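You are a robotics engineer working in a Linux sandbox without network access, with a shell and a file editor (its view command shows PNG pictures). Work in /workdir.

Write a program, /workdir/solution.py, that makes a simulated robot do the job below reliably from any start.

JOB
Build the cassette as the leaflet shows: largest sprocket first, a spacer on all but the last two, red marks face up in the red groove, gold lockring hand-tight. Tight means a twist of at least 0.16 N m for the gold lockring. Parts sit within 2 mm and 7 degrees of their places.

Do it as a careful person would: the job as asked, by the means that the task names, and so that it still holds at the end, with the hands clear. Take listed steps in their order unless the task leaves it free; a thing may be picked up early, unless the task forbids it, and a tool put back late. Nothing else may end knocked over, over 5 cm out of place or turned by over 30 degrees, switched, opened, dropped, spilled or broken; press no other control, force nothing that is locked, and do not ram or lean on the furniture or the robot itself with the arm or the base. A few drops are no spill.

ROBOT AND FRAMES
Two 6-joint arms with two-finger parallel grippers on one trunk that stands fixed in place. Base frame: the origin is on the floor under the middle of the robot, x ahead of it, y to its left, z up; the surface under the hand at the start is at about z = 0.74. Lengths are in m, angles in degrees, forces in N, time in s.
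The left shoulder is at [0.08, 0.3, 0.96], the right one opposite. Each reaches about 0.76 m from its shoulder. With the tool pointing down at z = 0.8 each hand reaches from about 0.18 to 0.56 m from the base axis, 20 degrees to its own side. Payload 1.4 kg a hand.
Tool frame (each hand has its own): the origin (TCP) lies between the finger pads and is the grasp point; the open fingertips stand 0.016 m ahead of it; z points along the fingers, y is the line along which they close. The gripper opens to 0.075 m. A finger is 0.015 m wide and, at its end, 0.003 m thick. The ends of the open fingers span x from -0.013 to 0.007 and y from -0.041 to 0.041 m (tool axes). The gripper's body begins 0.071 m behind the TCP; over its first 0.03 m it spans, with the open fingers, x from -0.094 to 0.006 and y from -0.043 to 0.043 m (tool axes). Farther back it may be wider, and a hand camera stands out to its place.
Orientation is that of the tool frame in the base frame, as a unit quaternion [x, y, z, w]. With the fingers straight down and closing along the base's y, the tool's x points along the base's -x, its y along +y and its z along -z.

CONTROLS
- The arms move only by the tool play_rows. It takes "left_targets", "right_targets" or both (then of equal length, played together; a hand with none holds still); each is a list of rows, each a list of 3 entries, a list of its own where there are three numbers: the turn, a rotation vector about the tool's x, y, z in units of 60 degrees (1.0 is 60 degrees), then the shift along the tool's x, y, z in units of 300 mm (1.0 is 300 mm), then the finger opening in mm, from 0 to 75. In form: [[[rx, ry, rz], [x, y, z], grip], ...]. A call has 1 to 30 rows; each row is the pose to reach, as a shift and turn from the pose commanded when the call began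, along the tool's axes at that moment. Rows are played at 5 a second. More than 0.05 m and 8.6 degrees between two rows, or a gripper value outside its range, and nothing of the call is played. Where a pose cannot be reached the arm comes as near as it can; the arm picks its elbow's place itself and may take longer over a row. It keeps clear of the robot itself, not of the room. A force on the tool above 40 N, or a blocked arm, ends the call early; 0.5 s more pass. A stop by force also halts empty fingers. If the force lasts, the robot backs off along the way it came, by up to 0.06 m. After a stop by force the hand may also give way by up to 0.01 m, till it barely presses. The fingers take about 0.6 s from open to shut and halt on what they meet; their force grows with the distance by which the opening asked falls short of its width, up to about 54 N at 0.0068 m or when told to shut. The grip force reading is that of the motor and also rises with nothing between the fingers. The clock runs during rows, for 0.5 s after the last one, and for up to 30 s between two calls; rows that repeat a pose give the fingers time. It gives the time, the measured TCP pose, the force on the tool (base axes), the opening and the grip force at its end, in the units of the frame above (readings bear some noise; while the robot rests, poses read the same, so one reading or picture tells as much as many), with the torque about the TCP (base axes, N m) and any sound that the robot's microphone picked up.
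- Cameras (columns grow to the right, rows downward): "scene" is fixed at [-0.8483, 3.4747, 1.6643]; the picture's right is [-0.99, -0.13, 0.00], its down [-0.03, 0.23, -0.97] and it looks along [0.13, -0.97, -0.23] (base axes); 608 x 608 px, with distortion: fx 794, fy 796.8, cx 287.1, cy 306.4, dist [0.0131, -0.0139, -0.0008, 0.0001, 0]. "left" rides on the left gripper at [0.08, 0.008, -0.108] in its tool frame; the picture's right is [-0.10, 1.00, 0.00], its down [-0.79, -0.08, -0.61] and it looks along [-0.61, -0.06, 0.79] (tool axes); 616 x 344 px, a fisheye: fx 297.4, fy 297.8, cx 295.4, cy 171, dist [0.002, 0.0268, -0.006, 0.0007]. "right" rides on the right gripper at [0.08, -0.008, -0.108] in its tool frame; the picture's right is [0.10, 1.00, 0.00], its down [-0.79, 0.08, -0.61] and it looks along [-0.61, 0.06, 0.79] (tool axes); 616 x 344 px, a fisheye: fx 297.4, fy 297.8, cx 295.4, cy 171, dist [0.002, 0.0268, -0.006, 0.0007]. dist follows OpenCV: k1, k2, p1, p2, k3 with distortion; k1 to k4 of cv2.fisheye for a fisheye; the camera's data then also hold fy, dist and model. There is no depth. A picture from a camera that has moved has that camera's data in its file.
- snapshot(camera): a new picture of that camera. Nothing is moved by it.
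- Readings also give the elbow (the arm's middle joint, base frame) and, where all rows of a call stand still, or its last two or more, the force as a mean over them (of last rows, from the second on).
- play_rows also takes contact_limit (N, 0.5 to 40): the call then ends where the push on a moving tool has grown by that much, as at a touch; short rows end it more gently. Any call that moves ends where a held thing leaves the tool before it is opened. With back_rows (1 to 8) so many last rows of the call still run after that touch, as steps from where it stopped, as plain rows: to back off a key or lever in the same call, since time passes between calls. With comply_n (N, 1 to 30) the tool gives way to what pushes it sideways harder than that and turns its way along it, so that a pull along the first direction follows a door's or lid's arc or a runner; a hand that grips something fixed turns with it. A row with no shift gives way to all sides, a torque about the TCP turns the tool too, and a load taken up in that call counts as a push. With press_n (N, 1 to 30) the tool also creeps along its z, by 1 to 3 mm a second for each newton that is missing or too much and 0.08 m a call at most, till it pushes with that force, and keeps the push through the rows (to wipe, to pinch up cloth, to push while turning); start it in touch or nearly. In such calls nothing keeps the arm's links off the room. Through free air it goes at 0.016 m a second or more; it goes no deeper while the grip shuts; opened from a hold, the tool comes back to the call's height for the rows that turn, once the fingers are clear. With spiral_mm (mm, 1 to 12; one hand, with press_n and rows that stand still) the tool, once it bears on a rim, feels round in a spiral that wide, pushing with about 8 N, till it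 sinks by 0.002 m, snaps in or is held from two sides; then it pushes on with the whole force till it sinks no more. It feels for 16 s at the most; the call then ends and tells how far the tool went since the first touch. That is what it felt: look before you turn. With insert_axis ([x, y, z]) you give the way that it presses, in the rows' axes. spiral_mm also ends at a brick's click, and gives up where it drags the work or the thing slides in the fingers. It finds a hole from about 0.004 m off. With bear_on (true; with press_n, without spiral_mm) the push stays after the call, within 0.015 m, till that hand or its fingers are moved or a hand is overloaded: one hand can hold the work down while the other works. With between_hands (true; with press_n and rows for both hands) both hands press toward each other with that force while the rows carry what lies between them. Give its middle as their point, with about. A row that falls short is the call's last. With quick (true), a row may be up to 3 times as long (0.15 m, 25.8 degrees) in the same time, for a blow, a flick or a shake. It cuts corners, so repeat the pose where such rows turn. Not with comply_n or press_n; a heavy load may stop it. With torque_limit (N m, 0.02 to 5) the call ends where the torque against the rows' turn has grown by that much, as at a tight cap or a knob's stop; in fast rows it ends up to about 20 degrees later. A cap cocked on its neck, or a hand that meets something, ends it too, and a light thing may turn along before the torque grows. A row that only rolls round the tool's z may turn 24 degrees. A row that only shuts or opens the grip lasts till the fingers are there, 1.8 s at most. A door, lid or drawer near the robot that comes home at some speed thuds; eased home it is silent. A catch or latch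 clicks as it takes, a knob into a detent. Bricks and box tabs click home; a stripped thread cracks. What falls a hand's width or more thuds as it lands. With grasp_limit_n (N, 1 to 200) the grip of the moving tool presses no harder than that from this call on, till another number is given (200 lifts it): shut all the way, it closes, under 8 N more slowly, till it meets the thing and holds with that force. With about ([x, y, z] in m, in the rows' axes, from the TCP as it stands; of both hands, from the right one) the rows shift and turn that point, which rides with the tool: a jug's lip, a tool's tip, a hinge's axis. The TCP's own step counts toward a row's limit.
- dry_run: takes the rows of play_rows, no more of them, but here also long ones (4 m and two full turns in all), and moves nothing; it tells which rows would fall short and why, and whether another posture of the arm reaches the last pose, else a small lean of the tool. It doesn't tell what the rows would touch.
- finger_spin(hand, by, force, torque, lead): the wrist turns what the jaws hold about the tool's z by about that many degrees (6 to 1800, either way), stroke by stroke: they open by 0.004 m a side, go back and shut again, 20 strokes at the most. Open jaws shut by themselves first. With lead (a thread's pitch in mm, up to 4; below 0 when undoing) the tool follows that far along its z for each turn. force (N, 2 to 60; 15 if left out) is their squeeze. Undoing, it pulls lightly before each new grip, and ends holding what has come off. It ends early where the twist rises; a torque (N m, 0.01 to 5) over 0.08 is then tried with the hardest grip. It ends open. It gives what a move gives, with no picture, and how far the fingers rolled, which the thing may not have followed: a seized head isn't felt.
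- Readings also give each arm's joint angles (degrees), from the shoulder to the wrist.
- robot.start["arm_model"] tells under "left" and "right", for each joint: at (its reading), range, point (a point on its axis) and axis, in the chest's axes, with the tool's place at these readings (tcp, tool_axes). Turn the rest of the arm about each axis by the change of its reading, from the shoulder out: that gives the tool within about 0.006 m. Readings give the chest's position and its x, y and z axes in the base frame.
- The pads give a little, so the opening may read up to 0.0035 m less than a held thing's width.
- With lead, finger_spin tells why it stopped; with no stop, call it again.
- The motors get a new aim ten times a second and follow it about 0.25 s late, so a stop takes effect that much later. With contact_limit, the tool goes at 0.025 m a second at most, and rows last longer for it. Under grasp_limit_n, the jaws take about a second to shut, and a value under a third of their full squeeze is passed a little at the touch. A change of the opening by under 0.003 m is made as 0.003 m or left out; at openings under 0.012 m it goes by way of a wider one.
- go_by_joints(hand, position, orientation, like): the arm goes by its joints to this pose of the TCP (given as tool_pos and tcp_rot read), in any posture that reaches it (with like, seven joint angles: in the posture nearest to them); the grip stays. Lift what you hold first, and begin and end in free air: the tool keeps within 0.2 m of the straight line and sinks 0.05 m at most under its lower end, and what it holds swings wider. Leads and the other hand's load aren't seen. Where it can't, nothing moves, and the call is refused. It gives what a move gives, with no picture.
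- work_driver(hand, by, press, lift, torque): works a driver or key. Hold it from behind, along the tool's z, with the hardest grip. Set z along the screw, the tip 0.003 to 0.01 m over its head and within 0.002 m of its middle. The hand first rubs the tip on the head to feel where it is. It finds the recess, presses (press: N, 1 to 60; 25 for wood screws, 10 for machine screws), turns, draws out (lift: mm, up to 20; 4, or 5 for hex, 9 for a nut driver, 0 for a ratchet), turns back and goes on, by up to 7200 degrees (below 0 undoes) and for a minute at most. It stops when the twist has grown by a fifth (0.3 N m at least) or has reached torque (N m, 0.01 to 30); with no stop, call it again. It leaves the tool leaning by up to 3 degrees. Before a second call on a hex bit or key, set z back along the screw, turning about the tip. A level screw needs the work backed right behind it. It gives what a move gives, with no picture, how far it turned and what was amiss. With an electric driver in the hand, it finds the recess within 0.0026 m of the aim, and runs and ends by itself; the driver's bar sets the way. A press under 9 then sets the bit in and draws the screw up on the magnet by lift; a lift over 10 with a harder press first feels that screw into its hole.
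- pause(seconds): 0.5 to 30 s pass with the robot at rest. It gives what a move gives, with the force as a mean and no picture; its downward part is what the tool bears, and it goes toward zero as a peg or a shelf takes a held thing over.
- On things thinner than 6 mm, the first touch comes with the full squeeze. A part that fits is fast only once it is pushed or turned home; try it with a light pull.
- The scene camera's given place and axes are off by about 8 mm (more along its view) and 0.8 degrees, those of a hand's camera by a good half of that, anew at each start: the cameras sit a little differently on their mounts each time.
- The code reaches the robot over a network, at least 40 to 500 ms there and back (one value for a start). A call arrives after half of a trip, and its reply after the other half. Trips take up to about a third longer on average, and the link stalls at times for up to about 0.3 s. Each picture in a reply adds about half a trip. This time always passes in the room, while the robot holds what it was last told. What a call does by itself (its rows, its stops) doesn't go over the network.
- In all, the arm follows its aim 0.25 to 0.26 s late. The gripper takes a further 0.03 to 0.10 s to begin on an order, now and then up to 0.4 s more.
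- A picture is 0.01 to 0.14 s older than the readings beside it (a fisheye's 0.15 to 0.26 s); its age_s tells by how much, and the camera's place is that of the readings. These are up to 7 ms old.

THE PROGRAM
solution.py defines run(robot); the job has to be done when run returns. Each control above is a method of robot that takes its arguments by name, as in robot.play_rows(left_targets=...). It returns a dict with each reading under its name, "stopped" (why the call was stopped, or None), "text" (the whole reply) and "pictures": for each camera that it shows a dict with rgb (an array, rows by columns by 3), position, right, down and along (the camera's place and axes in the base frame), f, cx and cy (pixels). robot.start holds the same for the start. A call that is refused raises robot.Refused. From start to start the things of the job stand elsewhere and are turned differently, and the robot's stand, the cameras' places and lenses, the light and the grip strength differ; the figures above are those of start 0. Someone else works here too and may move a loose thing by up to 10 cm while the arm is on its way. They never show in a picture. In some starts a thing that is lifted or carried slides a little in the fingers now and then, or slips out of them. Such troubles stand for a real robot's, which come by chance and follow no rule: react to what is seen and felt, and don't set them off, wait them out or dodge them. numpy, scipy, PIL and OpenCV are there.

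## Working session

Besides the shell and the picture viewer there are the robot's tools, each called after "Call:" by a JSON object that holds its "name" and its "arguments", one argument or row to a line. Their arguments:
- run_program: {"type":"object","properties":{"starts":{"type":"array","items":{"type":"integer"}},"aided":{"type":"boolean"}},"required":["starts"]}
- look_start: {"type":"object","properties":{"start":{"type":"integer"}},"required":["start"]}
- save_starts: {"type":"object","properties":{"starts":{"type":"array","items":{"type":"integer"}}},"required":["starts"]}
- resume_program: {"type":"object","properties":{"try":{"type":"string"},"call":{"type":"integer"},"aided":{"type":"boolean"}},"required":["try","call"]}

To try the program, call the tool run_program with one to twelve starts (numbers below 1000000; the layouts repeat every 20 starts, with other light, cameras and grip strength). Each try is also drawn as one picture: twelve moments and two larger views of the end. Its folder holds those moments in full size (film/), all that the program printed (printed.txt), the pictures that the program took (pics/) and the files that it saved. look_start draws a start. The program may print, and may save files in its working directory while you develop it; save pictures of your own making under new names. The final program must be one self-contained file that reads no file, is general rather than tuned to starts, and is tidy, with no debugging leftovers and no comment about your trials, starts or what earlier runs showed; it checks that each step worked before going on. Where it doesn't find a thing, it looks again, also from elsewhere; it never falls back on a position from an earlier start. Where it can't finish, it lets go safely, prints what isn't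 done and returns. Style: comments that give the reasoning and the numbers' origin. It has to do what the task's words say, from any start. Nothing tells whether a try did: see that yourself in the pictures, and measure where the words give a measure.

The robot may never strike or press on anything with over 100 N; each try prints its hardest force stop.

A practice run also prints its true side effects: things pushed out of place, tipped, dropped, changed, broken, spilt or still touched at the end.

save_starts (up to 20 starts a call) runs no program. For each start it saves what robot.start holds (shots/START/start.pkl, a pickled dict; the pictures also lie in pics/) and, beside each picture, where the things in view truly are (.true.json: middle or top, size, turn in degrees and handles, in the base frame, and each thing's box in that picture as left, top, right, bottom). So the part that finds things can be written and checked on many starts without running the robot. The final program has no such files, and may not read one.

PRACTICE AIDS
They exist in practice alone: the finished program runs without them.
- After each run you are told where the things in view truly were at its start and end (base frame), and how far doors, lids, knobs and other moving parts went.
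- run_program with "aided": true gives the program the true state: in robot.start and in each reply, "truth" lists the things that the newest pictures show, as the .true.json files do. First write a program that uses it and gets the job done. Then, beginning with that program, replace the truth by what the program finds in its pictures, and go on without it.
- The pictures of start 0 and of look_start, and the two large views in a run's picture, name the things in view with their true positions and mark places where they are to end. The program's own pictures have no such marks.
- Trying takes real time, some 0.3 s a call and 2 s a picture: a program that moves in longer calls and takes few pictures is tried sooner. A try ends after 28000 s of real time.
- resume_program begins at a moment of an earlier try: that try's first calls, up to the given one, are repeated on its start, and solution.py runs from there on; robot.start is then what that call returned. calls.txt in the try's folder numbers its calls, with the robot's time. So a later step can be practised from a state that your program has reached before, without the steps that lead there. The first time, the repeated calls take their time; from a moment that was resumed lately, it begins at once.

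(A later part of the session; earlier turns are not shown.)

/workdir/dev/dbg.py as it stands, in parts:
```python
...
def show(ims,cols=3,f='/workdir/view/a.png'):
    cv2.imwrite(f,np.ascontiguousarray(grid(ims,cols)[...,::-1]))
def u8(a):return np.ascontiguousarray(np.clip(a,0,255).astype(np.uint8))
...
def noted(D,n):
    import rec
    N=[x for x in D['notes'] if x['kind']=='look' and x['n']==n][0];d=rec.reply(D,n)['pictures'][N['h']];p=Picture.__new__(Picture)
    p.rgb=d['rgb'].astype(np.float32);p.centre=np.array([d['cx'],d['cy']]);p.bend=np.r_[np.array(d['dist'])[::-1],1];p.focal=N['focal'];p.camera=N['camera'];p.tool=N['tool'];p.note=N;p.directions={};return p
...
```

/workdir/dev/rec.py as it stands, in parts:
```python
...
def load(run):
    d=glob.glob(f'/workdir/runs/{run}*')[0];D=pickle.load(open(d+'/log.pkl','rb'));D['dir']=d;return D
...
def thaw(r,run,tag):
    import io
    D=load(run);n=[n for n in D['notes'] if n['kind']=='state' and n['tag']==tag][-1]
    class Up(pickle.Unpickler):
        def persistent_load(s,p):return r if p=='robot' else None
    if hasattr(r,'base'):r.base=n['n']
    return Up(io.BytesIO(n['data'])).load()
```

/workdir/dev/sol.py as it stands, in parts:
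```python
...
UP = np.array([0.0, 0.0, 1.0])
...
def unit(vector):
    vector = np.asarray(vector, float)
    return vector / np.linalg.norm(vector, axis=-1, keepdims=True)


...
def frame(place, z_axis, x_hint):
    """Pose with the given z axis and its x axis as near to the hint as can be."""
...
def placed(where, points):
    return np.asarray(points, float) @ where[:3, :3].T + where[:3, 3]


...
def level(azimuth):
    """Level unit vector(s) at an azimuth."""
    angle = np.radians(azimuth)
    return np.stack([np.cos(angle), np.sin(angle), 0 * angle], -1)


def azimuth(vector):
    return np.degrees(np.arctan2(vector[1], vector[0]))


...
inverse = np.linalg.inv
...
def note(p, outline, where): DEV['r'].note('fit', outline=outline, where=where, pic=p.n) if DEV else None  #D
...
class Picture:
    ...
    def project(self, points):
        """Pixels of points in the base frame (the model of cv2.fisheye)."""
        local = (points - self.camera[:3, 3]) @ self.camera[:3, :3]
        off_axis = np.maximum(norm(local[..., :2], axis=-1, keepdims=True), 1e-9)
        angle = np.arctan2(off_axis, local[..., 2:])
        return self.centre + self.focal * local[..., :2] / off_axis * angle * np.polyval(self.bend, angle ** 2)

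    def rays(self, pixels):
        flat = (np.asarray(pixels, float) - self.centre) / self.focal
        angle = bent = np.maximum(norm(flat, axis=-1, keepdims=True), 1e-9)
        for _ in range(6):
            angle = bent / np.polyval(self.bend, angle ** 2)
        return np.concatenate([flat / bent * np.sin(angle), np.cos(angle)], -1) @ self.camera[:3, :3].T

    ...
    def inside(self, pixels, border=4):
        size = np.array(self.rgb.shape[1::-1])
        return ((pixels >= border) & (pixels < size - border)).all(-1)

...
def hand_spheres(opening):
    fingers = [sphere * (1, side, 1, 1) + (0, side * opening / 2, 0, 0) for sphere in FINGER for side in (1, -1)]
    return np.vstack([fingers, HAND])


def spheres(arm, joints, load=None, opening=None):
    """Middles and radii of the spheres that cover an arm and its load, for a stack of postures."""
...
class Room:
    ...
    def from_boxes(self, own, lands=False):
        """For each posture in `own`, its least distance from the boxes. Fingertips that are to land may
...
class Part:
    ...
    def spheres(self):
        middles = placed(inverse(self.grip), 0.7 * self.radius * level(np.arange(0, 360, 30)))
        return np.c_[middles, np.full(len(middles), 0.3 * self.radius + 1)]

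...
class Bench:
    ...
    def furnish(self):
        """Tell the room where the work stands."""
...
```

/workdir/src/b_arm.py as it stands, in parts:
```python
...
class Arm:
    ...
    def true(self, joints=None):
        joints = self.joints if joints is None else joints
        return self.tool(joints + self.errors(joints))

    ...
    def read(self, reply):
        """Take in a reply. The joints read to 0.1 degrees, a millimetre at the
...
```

```bash
cd /workdir; cat > dev/touch.py <<'E'
"""touch.py RUN tag call side : nearest boxes to the arm's spheres at that call"""
import sys;sys.path[:0]=['/workdir/dev']
import rec,sol;from sol import *
class R:pass
run,tag,n,side=sys.argv[1:5];b,part=rec.thaw(R(),run,tag);D=rec.load(run);a=b.arms[side];a.read(D['log'][int(n)][2]);b.furnish()
own=spheres(a,a.joints,None,a.opening);BX=b.room.boxes;G=[]
for k in BX:
    b.room.boxes={k:BX[k]}
    if k=='trunk':continue
    for i in range(len(own[1])):G.append((round(float(b.room.from_boxes((own[0][i:i+1],own[1][i:i+1]))),1),k,i,placed(inverse(b.board.hub),own[0][i]).round().tolist()))
T=a.true();print('tcp',placed(inverse(b.board.hub),T[:3,3]).round(1),'heading',round(azimuth(T[:3,2])),'dip',round(np.degrees(np.arcsin(-T[2,2])),1),'cam',placed(inverse(b.board.hub),(T@a.mount)[:3,3]).round(),'f',a.force,a.torque)
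for g in sorted([g for g in G if g[2]>9],key=lambda g:g[0])[:4]:print('  ',g)
E
python dev/touch.py 031_start80 t146 143 left; python dev/touch.py 031_start80 t146 206 right; python dev/touch.py 031_start87 done1 103 left; python dev/touch.py 031_start85 done1 101 left; grep -n "def roomiest_turn" -A12 dev/old9/*.py | cut -d: -f2- | head -40; grep -n "heading" dev/old9/*.py | head -30
```

```text
tcp [  -6.2  125.5 -141.1] heading -20 dip 44.8 cam [-130.  183. -122.] f [-5.3  4.8  5.7] [-0.67 -0.4  -0.22]
   (15.5, 14, 18, [-141.0, 178.0, -120.0])
   (15.5, 24, 10, [-35.0, 158.0, -74.0])
   (16.2, 'stack', 13, [-18.0, 109.0, -36.0])
   (21.7, 18, 18, [-141.0, 178.0, -120.0])
tcp [  -5.5 -120.5 -139.3] heading 20 dip 44.1 cam [-133. -170. -120.] f [-2.  -1.5  2.2] [ 0.14 -0.06  0.03]
   (11.4, 'stack', 12, [-18.0, -105.0, -34.0])
   (18.4, ('peg', 1), 18, [-144.0, -166.0, -120.0])
   (22.7, 16, 18, [-144.0, -166.0, -120.0])
   (25.6, 'board', 18, [-144.0, -166.0, -120.0])
tcp [  -6.1  120.1 -138.5] heading -20 dip 43.6 cam [-124.  179. -122.] f [-2.   1.8  3.6] [-0.36 -0.13 -0.14]
   (11.5, 'stack', 13, [-20.0, 104.0, -33.0])
   (19.1, 24, 10, [-36.0, 153.0, -72.0])
   (19.7, 14, 18, [-142.0, 170.0, -121.0])
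   (21.9, ('peg', 5), 18, [-142.0, 170.0, -121.0])
tcp [  -8.7  123.7 -141.7] heading -20 dip 44.3 cam [-125.  174. -121.] f [-3.5  1.9  3.4] [-0.41 -0.22 -0.11]
   (14.7, 'stack', 13, [-21.0, 107.0, -36.0])
   (16.0, 24, 10, [-39.0, 156.0, -75.0])
   (18.5, 14, 18, [-145.0, 172.0, -122.0])
   (20.4, ('peg', 4), 18, [-145.0, 172.0, -122.0])
dev/old9/f_room.py:114:def hand_pose(place, heading, dip, roll):
dev/old9/f_room.py:115:    """Tool pointing along a heading and dipping below the level. At roll 0 the
dev/old9/f_room.py:117:    ahead = level(heading) * np.cos(np.radians(dip)) - UP * np.sin(np.radians(dip))
dev/old9/f_room.py:118:    left = level(heading + 90)
dev/old9/h_job.py:51:def rim_grip(heading, dip, depth, height=5):
dev/old9/h_job.py:55:    tool = hand_pose((0, 0, 0), heading, dip, 0)
dev/old9/h_job.py:57:    contact = placed(tool, (6.5, 0, TIP_Z)) + height * (UP + level(heading) * max(min((slope - 1 / slope) / 2, 7 / height), -1.5))
dev/old9/h_job.py:109:        for place, heading, dip, roll in VIEWS:
dev/old9/h_job.py:110:            self.go(arm, hand_pose(np.multiply(place, (1, side, 1)), heading * side, dip, roll * side), 30)
dev/old9/h_job.py:162:    def roomiest(self, arm, place, headings):
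dev/old9/h_job.py:163:        """Of these headings, the one that leaves the hand most room at a peg."""
dev/old9/h_job.py:164:        def room_at(heading):
dev/old9/h_job.py:165:            joints = reach(arm, moved(rim_grip(heading, DIP, 0), place + 14 * UP), 6)
dev/old9/h_job.py:166:            return -99 if joints is None else min(self.room.clearance(arm, joints), 25) - abs(heading + 20 * arm.outward) / 10
dev/old9/h_job.py:167:        return max(headings, key=room_at)
dev/old9/h_job.py:250:        heading = -30 * arm.outward
dev/old9/h_job.py:251:        part.grip, part.room = rim_grip(heading, DIP, 1.5), 2.5
dev/old9/h_job.py:252:        turn = self.roomiest(arm, place, range(-60, 61, 10)) - heading
dev/old9/h_job.py:274:        heading = azimuth(-marks[0])
dev/old9/h_job.py:275:        say("phase", wrapped(azimuth(found[:3, 0]) - heading, 30))  #D
dev/old9/h_job.py:276:        return pose(found[:3, 3], (heading + wrapped(azimuth(found[:3, 0]) - heading, 360 / SMALLEST)) * UP)
dev/old9/h_job.py:291:            heading = middle - turn / 2
dev/old9/h_job.py:292:            heading += wrapped(azimuth(where[:3, 0]) + 15 - heading, 30)
dev/old9/h_job.py:293:            tool = hand_pose(where[:3, 3] + (TIP_Z - 8) * UP - 3 * level(heading), heading, 90, 0)
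dev/old9/h_job.py:308:        heading = -30 * arm.outward
dev/old9/h_job.py:309:        part.grip, part.room = rim_grip(heading, DIP, 1, 5), 1
dev/old9/h_job.py:313:    def headings(self, arm):
dev/old9/h_job.py:314:        """The first and the last heading, going clockwise, from which the hand reaches the top of the hub."""
dev/old9/h_job.py:315:        good = [heading for heading in range(-120, 121, 5) if all(
dev/old9/h_job.py:316:            reach(arm, moved(rim_grip(heading, DIP, 0), self.board.hub[:3, 3] + rise * UP), 6) is not None for rise in (-10, 35))]
```

```bash
cd /workdir; cat > /tmp/b.py <<'E'
import sys,re,glob;sys.path.insert(0,'dev')
import rec,numpy as np
from scipy.spatial.transform import Rotation as R
for d in sorted(glob.glob('runs/025_start*'))[:7]+sorted(glob.glob('runs/031_start*')):
    run=d.split('/')[1];D=rec.load(run);out=[]
    for l in open(d+'/log.txt'):
        m=re.match(r'\[(\d+)\] peg \[',l)
        if not m:continue
        n=int(m[1]);kw=D['log'][n+1][1];h='left' if 'left_targets' in kw else 'right';r=D['log'][n+2][2];z=R.from_quat(r[h+'_tcp_rot']).as_matrix()[:,2]
        out.append(f"{h[0]}{1000*r[h+'_tool_pos'][0]:.0f}/{np.degrees(np.arctan2(z[1],z[0])):.0f}/{np.linalg.norm(r[h+'_contact_force']):.0f}N")
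    print(run,*out[:8])
E
python /tmp/b.py; sed -n 245,256p dev/old9/h_job.py; grep -n "spacers" dev/old9/*.py
```

```text
025_start45
025_start46 l510/-23/5N r513/20/3N l432/-23/1N
025_start47 l492/-21/3N r490/20/5N l415/-21/0N r415/20/1N l336/-22/1N r336/20/1N
025_start48 l491/-21/1N
025_start49
025_start50 l493/-20/4N r496/23/1N l419/-20/1N r415/24/1N l343/-20/1N r340/24/2N
025_start51
031_start79 l497/-22/1N r498/20/3N l418/-22/1N r421/20/1N l342/-22/1N r346/20/1N
031_start80 l501/-21/6N r507/19/3N r508/19/3N r509/19/3N r509/19/4N r509/19/5N r508/19/3N r509/19/3N
031_start81 l492/-25/2N r503/16/6N r502/15/2N l415/-25/1N r420/16/2N
031_start82 l505/-19/6N l504/-18/3N l503/-18/5N l505/-19/2N r502/22/1N l427/-19/1N r426/22/1N l350/-18/1N
031_start83 l491/-20/4N r499/20/1N l419/-20/1N r421/21/1N l343/-20/1N r346/20/1N
031_start84 l508/-20/3N l509/-20/4N r511/22/5N r509/22/6N r510/22/6N r510/22/5N r510/21/4N r509/22/5N
031_start85 l493/-23/4N l494/-22/4N r498/19/2N l417/-23/1N r417/18/1N l341/-22/1N r344/19/1N
031_start86 l506/-23/1N r511/20/3N r511/19/4N l429/-24/2N r429/20/1N l353/-24/0N r356/20/2N
031_start87 l493/-21/4N l493/-21/6N l494/-21/5N l491/-20/6N l495/-21/3N l494/-20/4N l493/-21/6N l492/-20/4N
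031_start88 l494/-20/1N r491/20/1N l419/-20/1N r418/20/1N l343/-20/1N r344/20/0N
031_start89 l500/-21/4N r507/18/4N l422/-21/1N r429/18/0N l348/-22/1N r354/18/1N
031_start90 l493/-20/1N r497/23/1N l418/-20/1N r417/23/1N l342/-20/1N r340/24/1N

    def pick_spacer(self, arm):
        part, board = spacer(), self.board
        number = max(self.spacers, key=lambda number: (self.nearer(board.pegs[number]) is arm, board.pegs[number][0]))
        place = placed(board.hub, board.pegs[number])
        heading = -30 * arm.outward
        part.grip, part.room = rim_grip(heading, DIP, 1.5), 2.5
        turn = self.roomiest(arm, place, range(-60, 61, 10)) - heading
        arm.grip = 2 * part.radius + 16
        peg, _ = self.see_peg(arm, pose(place, turn * UP), part.grip)
        self.lift_by_rim(arm, part, moved(peg, -0.5 * UP), 38, 33)
        self.spacers.remove(number)
dev/old9/g_survey.py:162:        # The spacers are black; the peg with the lightest ring round it holds the smallest sprocket.
dev/old9/h_job.py:127:        self.spacers = list(range(SPACERS))
dev/old9/h_job.py:248:        number = max(self.spacers, key=lambda number: (self.nearer(board.pegs[number]) is arm, board.pegs[number][0]))
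dev/old9/h_job.py:256:        self.spacers.remove(number)
dev/old9/sol.py:1024:        # The spacers are black; the peg with the lightest ring round it holds the smallest sprocket.
dev/old9/sol.py:1240:        self.spacers = list(range(SPACERS))
dev/old9/sol.py:1361:        number = max(self.spacers, key=lambda number: (self.nearer(board.pegs[number]) is arm, board.pegs[number][0]))
dev/old9/sol.py:1369:        self.spacers.remove(number)
```

```bash
cd /workdir; ls runs/031_start87/film | head -20; cat dev/see.py; cat dev/fits.py
```

```text
00_0s.png
01_59s.png
02_144s.png
03_241s.png
04_382s.png
05_597s.png
06_916s.png
07_1133s.png
08_1400s.png
09_1726s.png
10_2360s.png
11_2710s.png
"""see.py run tag[,tag] [cols] [first:last] : contact sheet of noted pictures"""
import sys;sys.path.insert(0,'/workdir/dev')
from dbg import *;import rec
D=rec.load(sys.argv[1]);tags=sys.argv[2].split(',');ims=[]
N=[n for n in D['notes'] if n['kind']=='look' and (n['tag'] in tags or tags==['all'])]
if len(sys.argv)>4:N=eval('N['+sys.argv[4]+']')
for n in N:
    im=rec.reply(D,n['n'])['pictures'][n['h']]['rgb'];cv2.putText(im,f"{n['n']} {n['h']} {n['tag']}",(5,15),0,.5,(255,255,0),1);ims.append(im)
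show(ims,int(sys.argv[3]) if len(sys.argv)>3 else 3)
"""fits.py run calls(py expr) [half] [cols] : overlays of noted fits"""
import sys;sys.path.insert(0,'/workdir/dev')
from dbg import *;import rec
ims=[];A=sys.argv[1:];half=int(A.pop(0));cols=int(A.pop(0));sc=max(2,round(230/half))
while A:
    D=rec.load(A.pop(0));F={n['pic']:n for n in D['notes'] if n['kind']=='fit'}
    for n in eval(A.pop(0)):
        p=noted(D,n)
        if n in F:W=F[n]['where'];im=over(p,F[n]['outline'],W,sc)
        else:W=p.tool@pose((0,0,20));im=over(p,np.zeros((0,10)),W,sc)
        im=crop(p,im,W[:3,3],half,sc).copy();cv2.putText(im,str(n),(5,15),0,.6,(255,255,0),1);ims.append(im)
show(ims,cols)
```

```bash
cd /workdir; cat dev/dbg.py; python - <<'E'
import sys;sys.path.insert(0,'dev')
import rec
D=rec.load('031_start88');print([(n['n'],n['h'][0],n['tag']) for n in D['notes'] if n['kind']=='look'][20:60])
E
```

```text
import sys,pickle,numpy as np,cv2
sys.path.insert(0,'/workdir/dev')
import sol
from sol import *
np.set_printoptions(suppress=True,linewidth=220,precision=2)
class Still:
    def __init__(s,start):s.start=start
def grid(ims,cols):
    h=max(i.shape[0] for i in ims);w=max(i.shape[1] for i in ims)
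    M=np.zeros(((len(ims)+cols-1)//cols*h,cols*w,3),np.uint8)
    for k,i in enumerate(ims):M[k//cols*h:k//cols*h+i.shape[0],k%cols*w:k%cols*w+i.shape[1]]=i
    return M
def show(ims,cols=3,f='/workdir/view/a.png'):
    cv2.imwrite(f,np.ascontiguousarray(grid(ims,cols)[...,::-1]))
def u8(a):return np.ascontiguousarray(np.clip(a,0,255).astype(np.uint8))
def ring(im,uv,col,r=6):cv2.circle(im,tuple(int(round(v)) for v in uv),r,col,1)
def load8(s):
    D=pickle.load(open(f'/workdir/runs/008_start{s}/log.pkl','rb'));R=Still(D['start']);A={h:Arm(R,h) for h in('left','right')};P=[]
    for e in D['log']:
        A[e['h']].read(e['read']);p=Picture(A[e['h']],e['pic']);p.tag=e['tag'];p.cmd=e['q'][A[e['h']].real];P.append(p)
    return A,P
LAY=dict(A=(601,20),B=(501,20),C=(551,-30),D=(501,-30))
def lay(s):
    s%=20
    return 'A' if s in(0,4) else 'B' if s in(1,5,8) else 'C' if s in(2,6,9,11) else 'D'
RACK={32:(35,245,822),24:(-35,245,806),18:(-100,244,795),14:(-160,243,787),28:(15,-245,814),21:(-65,-245,800),16:(-140,-247,791)}
def over(p,outl,where,scale=3,col=(0,255,0),im=None):
    if im is None:im=cv2.resize(u8(255*(p.rgb/255)**.7),None,fx=scale,fy=scale,interpolation=cv2.INTER_CUBIC)
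    for q in p.project(placed(where,outl[:,:3])):
        x,y=np.round((q+.5)*scale-.5).astype(int)
        if 0<=x<im.shape[1]-1 and 0<=y<im.shape[0]-1:im[y:y+2,x:x+2]=col
    return im
def crop(p,im,point,half,scale=3):
    u=np.round(p.project(np.array(point,float))*scale).astype(int);h=half*scale
    im=cv2.copyMakeBorder(im,h,h,h,h,cv2.BORDER_CONSTANT);u=np.clip(u,0,[616*scale,344*scale])
    return im[u[1]:u[1]+2*h,u[0]:u[0]+2*h]
def noted(D,n):
    import rec
    N=[x for x in D['notes'] if x['kind']=='look' and x['n']==n][0];d=rec.reply(D,n)['pictures'][N['h']];p=Picture.__new__(Picture)
    p.rgb=d['rgb'].astype(np.float32);p.centre=np.array([d['cx'],d['cy']]);p.bend=np.r_[np.array(d['dist'])[::-1],1];p.focal=N['focal'];p.camera=N['camera'];p.tool=N['tool'];p.note=N;p.directions={};return p
def rect(p,where,half,sc,g=.8):
    t=np.arange(-half,half,1/sc);X,Y=np.meshgrid(t,-t);return u8(255*(np.clip(p.sample(p.project(placed(where,np.stack([X,Y,0*X],-1)))),0,255)/255)**g)
[(49, 'r', 'views'), (51, 'r', 'views'), (54, 'r', 'views'), (56, 'r', 'views'), (60, 'l', 'see_smallest'), (75, 'l', 'see_smallest'), (88, 'l', 'see_smallest'), (90, 'l', 'pick_racked'), (97, 'r', 'watch'), (102, 'r', 'see_held'), (104, 'r', 'see_held'), (109, 'r', 'put_on'), (111, 'l', 'pick_spacer'), (123, 'r', 'watch'), (126, 'r', 'see_held'), (128, 'r', 'see_held'), (133, 'r', 'put_on'), (135, 'r', 'pick_racked'), (144, 'l', 'watch'), (149, 'l', 'see_held'), (152, 'l', 'see_held'), (155, 'l', 'see_held'), (158, 'l', 'see_held'), (163, 'l', 'put_on'), (165, 'r', 'pick_spacer'), (174, 'l', 'watch'), (177, 'l', 'see_held'), (179, 'l', 'see_held'), (184, 'l', 'put_on'), (186, 'l', 'pick_racked'), (193, 'r', 'watch'), (198, 'r', 'see_held'), (200, 'r', 'see_held'), (205, 'r', 'put_on'), (207, 'l',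 'pick_spacer'), (216, 'r', 'watch'), (219, 'r', 'see_held'), (221, 'r', 'see_held'), (226, 'r', 'put_on'), (228, 'r', 'pick_racked')]
```

View /workdir/runs/031_start87/film.png

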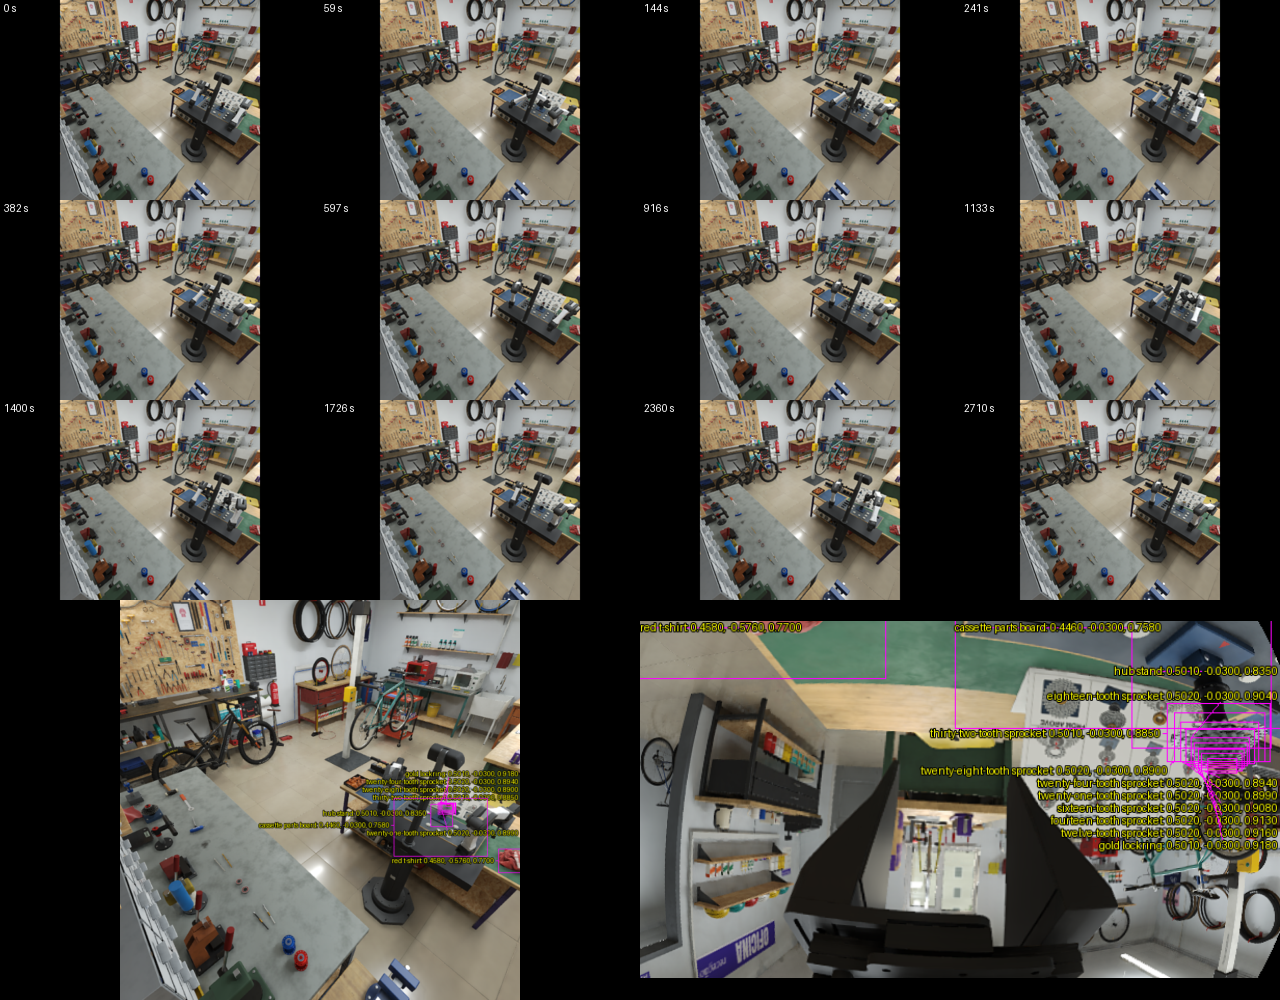

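```bash
cd /workdir; cat > /tmp/c.py <<'E'
import sys;sys.path.insert(0,'dev')
from dbg import *;import rec
class R:pass
run='031_start88';D=rec.load(run);b,_=rec.thaw(R(),run,'done1');ims=[]
for n in (126,133,177,184):
    p=noted(D,n);h='left' if p.note['h']=='right' else 'right';a=b.arms[h];a.read(D['log'][n][2]);T=a.true()
    im=cv2.resize(u8(255*(p.rgb/255)**.55),None,fx=1.6,fy=1.6,interpolation=cv2.INTER_CUBIC)
    for s in hand_spheres(a.opening):
        c=placed(T,s[:3]);d=unit(c-p.camera[:3,3]);F=frame(c,d,UP+.01);q=p.project(placed(F,s[3]*level(np.arange(0,360,8))))*1.6
        cv2.polylines(im,[q.round().astype(np.int32)],True,(0,255,0),1)
    cv2.putText(im,f'{n} {a.opening:.0f}',(5,15),0,.6,(255,255,0),1);ims.append(im)
show(ims,2)
E
python /tmp/c.py
```

```text
Traceback (most recent call last):
  File "/tmp/c.py", line 6, in <module>
    p=noted(D,n);h='left' if p.note['h']=='right' else 'right';a=b.arms[h];a.read(D['log'][n][2]);T=a.true()
                                                                           ~~~~~~^^^^^^^^^^^^^^^^
  File "/workdir/dev/sol.py", line 231, in read
    rough = np.array(reply[side + "_joint angles"], float)[self.real]
                     ~~~~~^^^^^^^^^^^^^^^^^^^^^^^^
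KeyError: 'left_joint angles'
```

View /workdir/view/a.png

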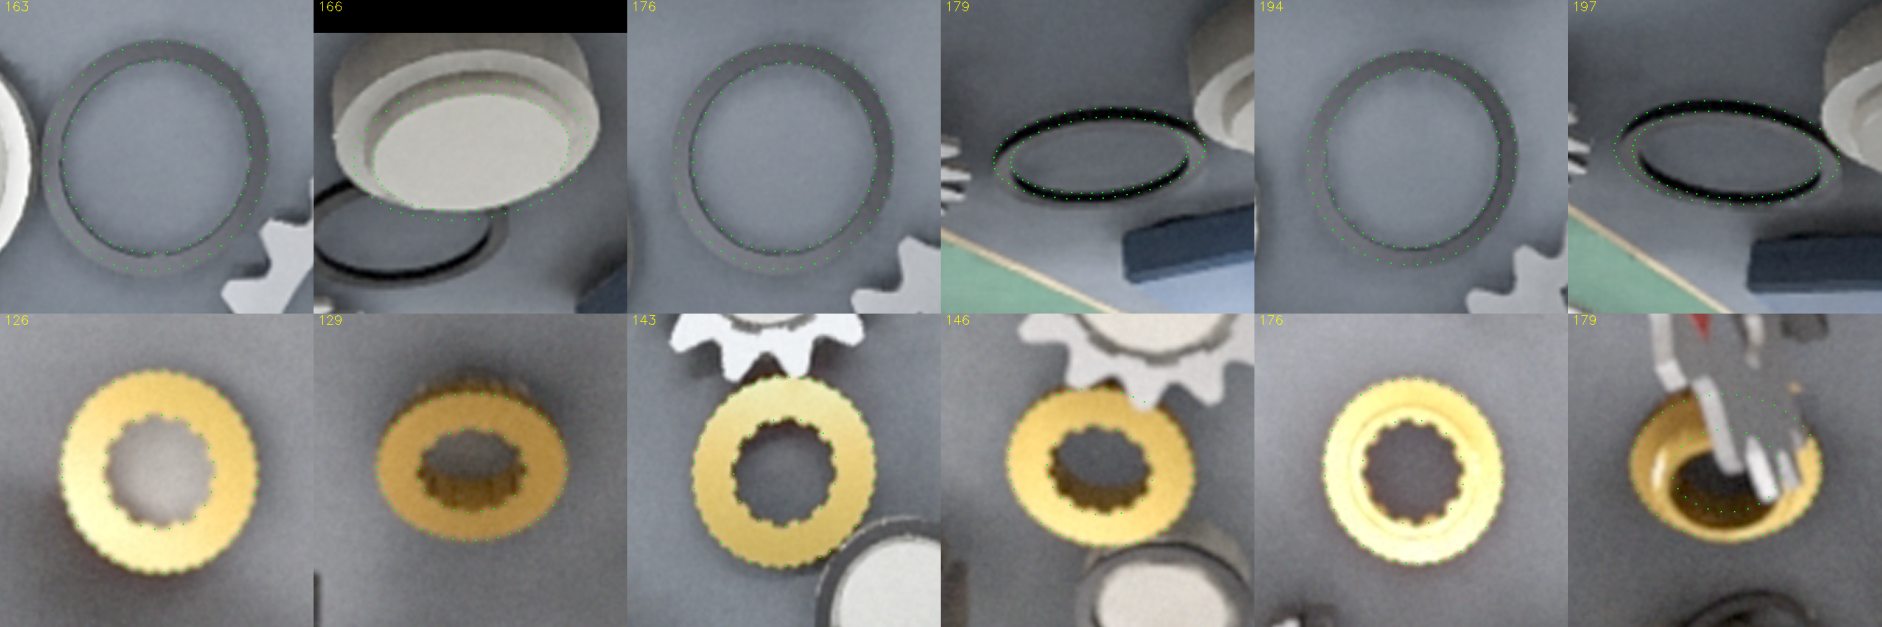

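```bash
cd /workdir; sed -i "s/a.read(D\['log'\]\[n\]\[2\])/a.read(D['log'][n-1][2])/" /tmp/c.py; python /tmp/c.py && echo ok
```

```text
ok
```

View /workdir/view/a.png

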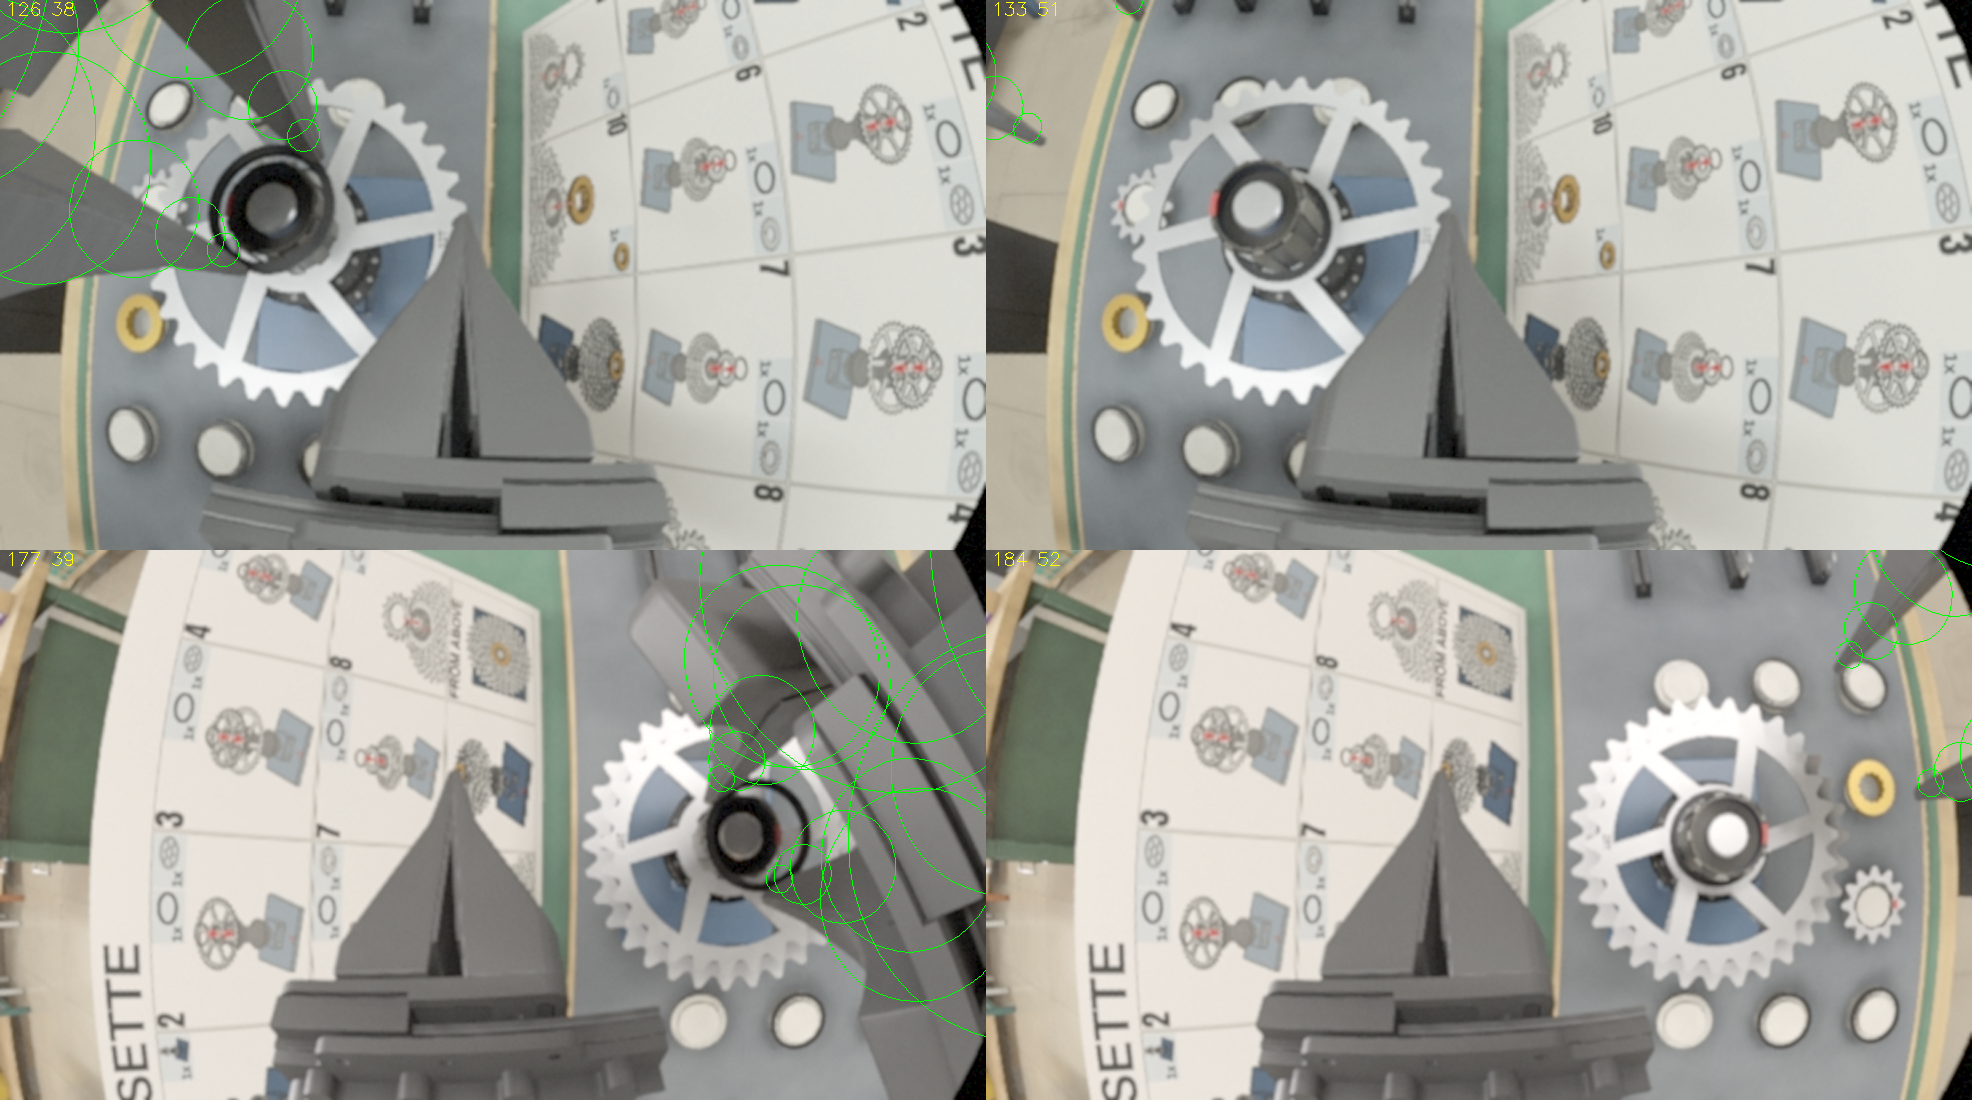

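```bash
cd /workdir; cat > /tmp/c.py <<'E'
import sys;sys.path.insert(0,'dev')
from dbg import *;import rec
class R:pass
ims=[]
for run,ns in (('031_start88',None),('030_start70',None),('030_start72',None)):
    D=rec.load(run);b,_=rec.thaw(R(),run,'done1' if '031' in run else 'prep')
    for N in [n for n in D['notes'] if n['kind']=='look' and n['tag'] in('see_held','approach','put_on')]:
        n=N['n'];p=noted(D,n);h='left' if p.note['h']=='right' else 'right';a=b.arms[h]
        k=max(k for k in range(n) if 'left_opening' in D['log'][k][2]);a.read(D['log'][k][2]);T=a.true()
        for s in (1,-1):
            c=placed(T,(-85,s*(a.opening/2+25),-60));u=p.project(c)
            if p.inside(u,35):print(run,n,N['tag'],h,round(a.opening),s,u.round(),placed(inverse(T),p.camera[:3,3]).round())
E
python /tmp/c.py | awk 'NR%2' | head -40
```

```text
031_start88 179 see_held right 39 1 [546. 291.] [-171.   -7. -105.]
031_start88 351 see_held right 39 1 [545. 262.] [-155.   -1. -104.]
031_start88 423 see_held right 35 -1 [370.  50.] [-166.  -20.  -92.]
030_start70 89 approach right 43 -1 [ 95. 102.] [163.  66.  90.]
030_start72 88 approach left 21 -1 [479. 248.] [ 114. -122.  119.]
030_start72 158 see_held right 39 -1 [372.  64.] [-168.    0. -108.]
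```

```bash
cd /workdir; cat > /tmp/c.py <<'E'
import sys;sys.path.insert(0,'dev')
from dbg import *;import rec
class R:pass
ims=[]
for run,n in (('031_start88',177),('031_start88',423),('030_start70',89),('030_start72',88)):
    D=rec.load(run);b,_=rec.thaw(R(),run,'done1' if '031' in run else 'prep')
    p=noted(D,n);h='left' if p.note['h']=='right' else 'right';a=b.arms[h]
    k=max(k for k in range(n) if 'left_opening' in D['log'][k][2]);a.read(D['log'][k][2]);T=a.true()
    im=cv2.resize(u8(255*(p.rgb/255)**.55),None,fx=1.6,fy=1.6,interpolation=cv2.INTER_CUBIC);o=a.opening/2
    for s in(1,-1):
        P=np.array([(6,0,16),(7,20,-45),(7,20,-60),(-88,20,-60),(-88,20,-50),(-8,0,16)])*(1,s,1)+(0,s*o,0)
        q=p.project(placed(T,np.vstack([np.linspace(u,v,10) for u,v in zip(P,np.roll(P,-1,0))])))*1.6;cv2.polylines(im,[q.round().astype(np.int32)],True,(0,255,0),1)
    P=np.array([(6,43,-71),(-94,43,-71),(-94,-43,-71),(6,-43,-71)])
    q=p.project(placed(T,np.vstack([np.linspace(u,v,10) for u,v in zip(P,np.roll(P,-1,0))])))*1.6;cv2.polylines(im,[q.round().astype(np.int32)],True,(255,0,0),1)
    if n==177:
        e=placed(inverse(T),p.camera[:3,3])
        for px in((632,70),(672,30),(700,165)):
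            r=p.rays(np.array(px)/1.6)@T[:3,:3];print(e.round(),[(e+r*(z-e[2])/r[2]).round().tolist() for z in(-45,-55,-65,-71)],o)
    cv2.putText(im,f'{n} {a.opening:.0f}',(5,15),0,.6,(255,255,0),1);ims.append(im)
show(ims,2)
E
python /tmp/c.py && echo ok
```

```text
[-152.   -6.  -86.] [[-80.0, -45.0, -45.0], [-98.0, -36.0, -55.0], [-115.0, -26.0, -65.0], [-126.0, -20.0, -71.0]] 19.400000000000002
[-152.   -6.  -86.] [[-52.0, -59.0, -45.0], [-76.0, -46.0, -55.0], [-101.0, -33.0, -65.0], [-116.0, -25.0, -71.0]] 19.400000000000002
[-152.   -6.  -86.] [[-81.0, -24.0, -45.0], [-99.0, -19.0, -55.0], [-116.0, -15.0, -65.0], [-126.0, -12.0, -71.0]] 19.400000000000002
ok
```

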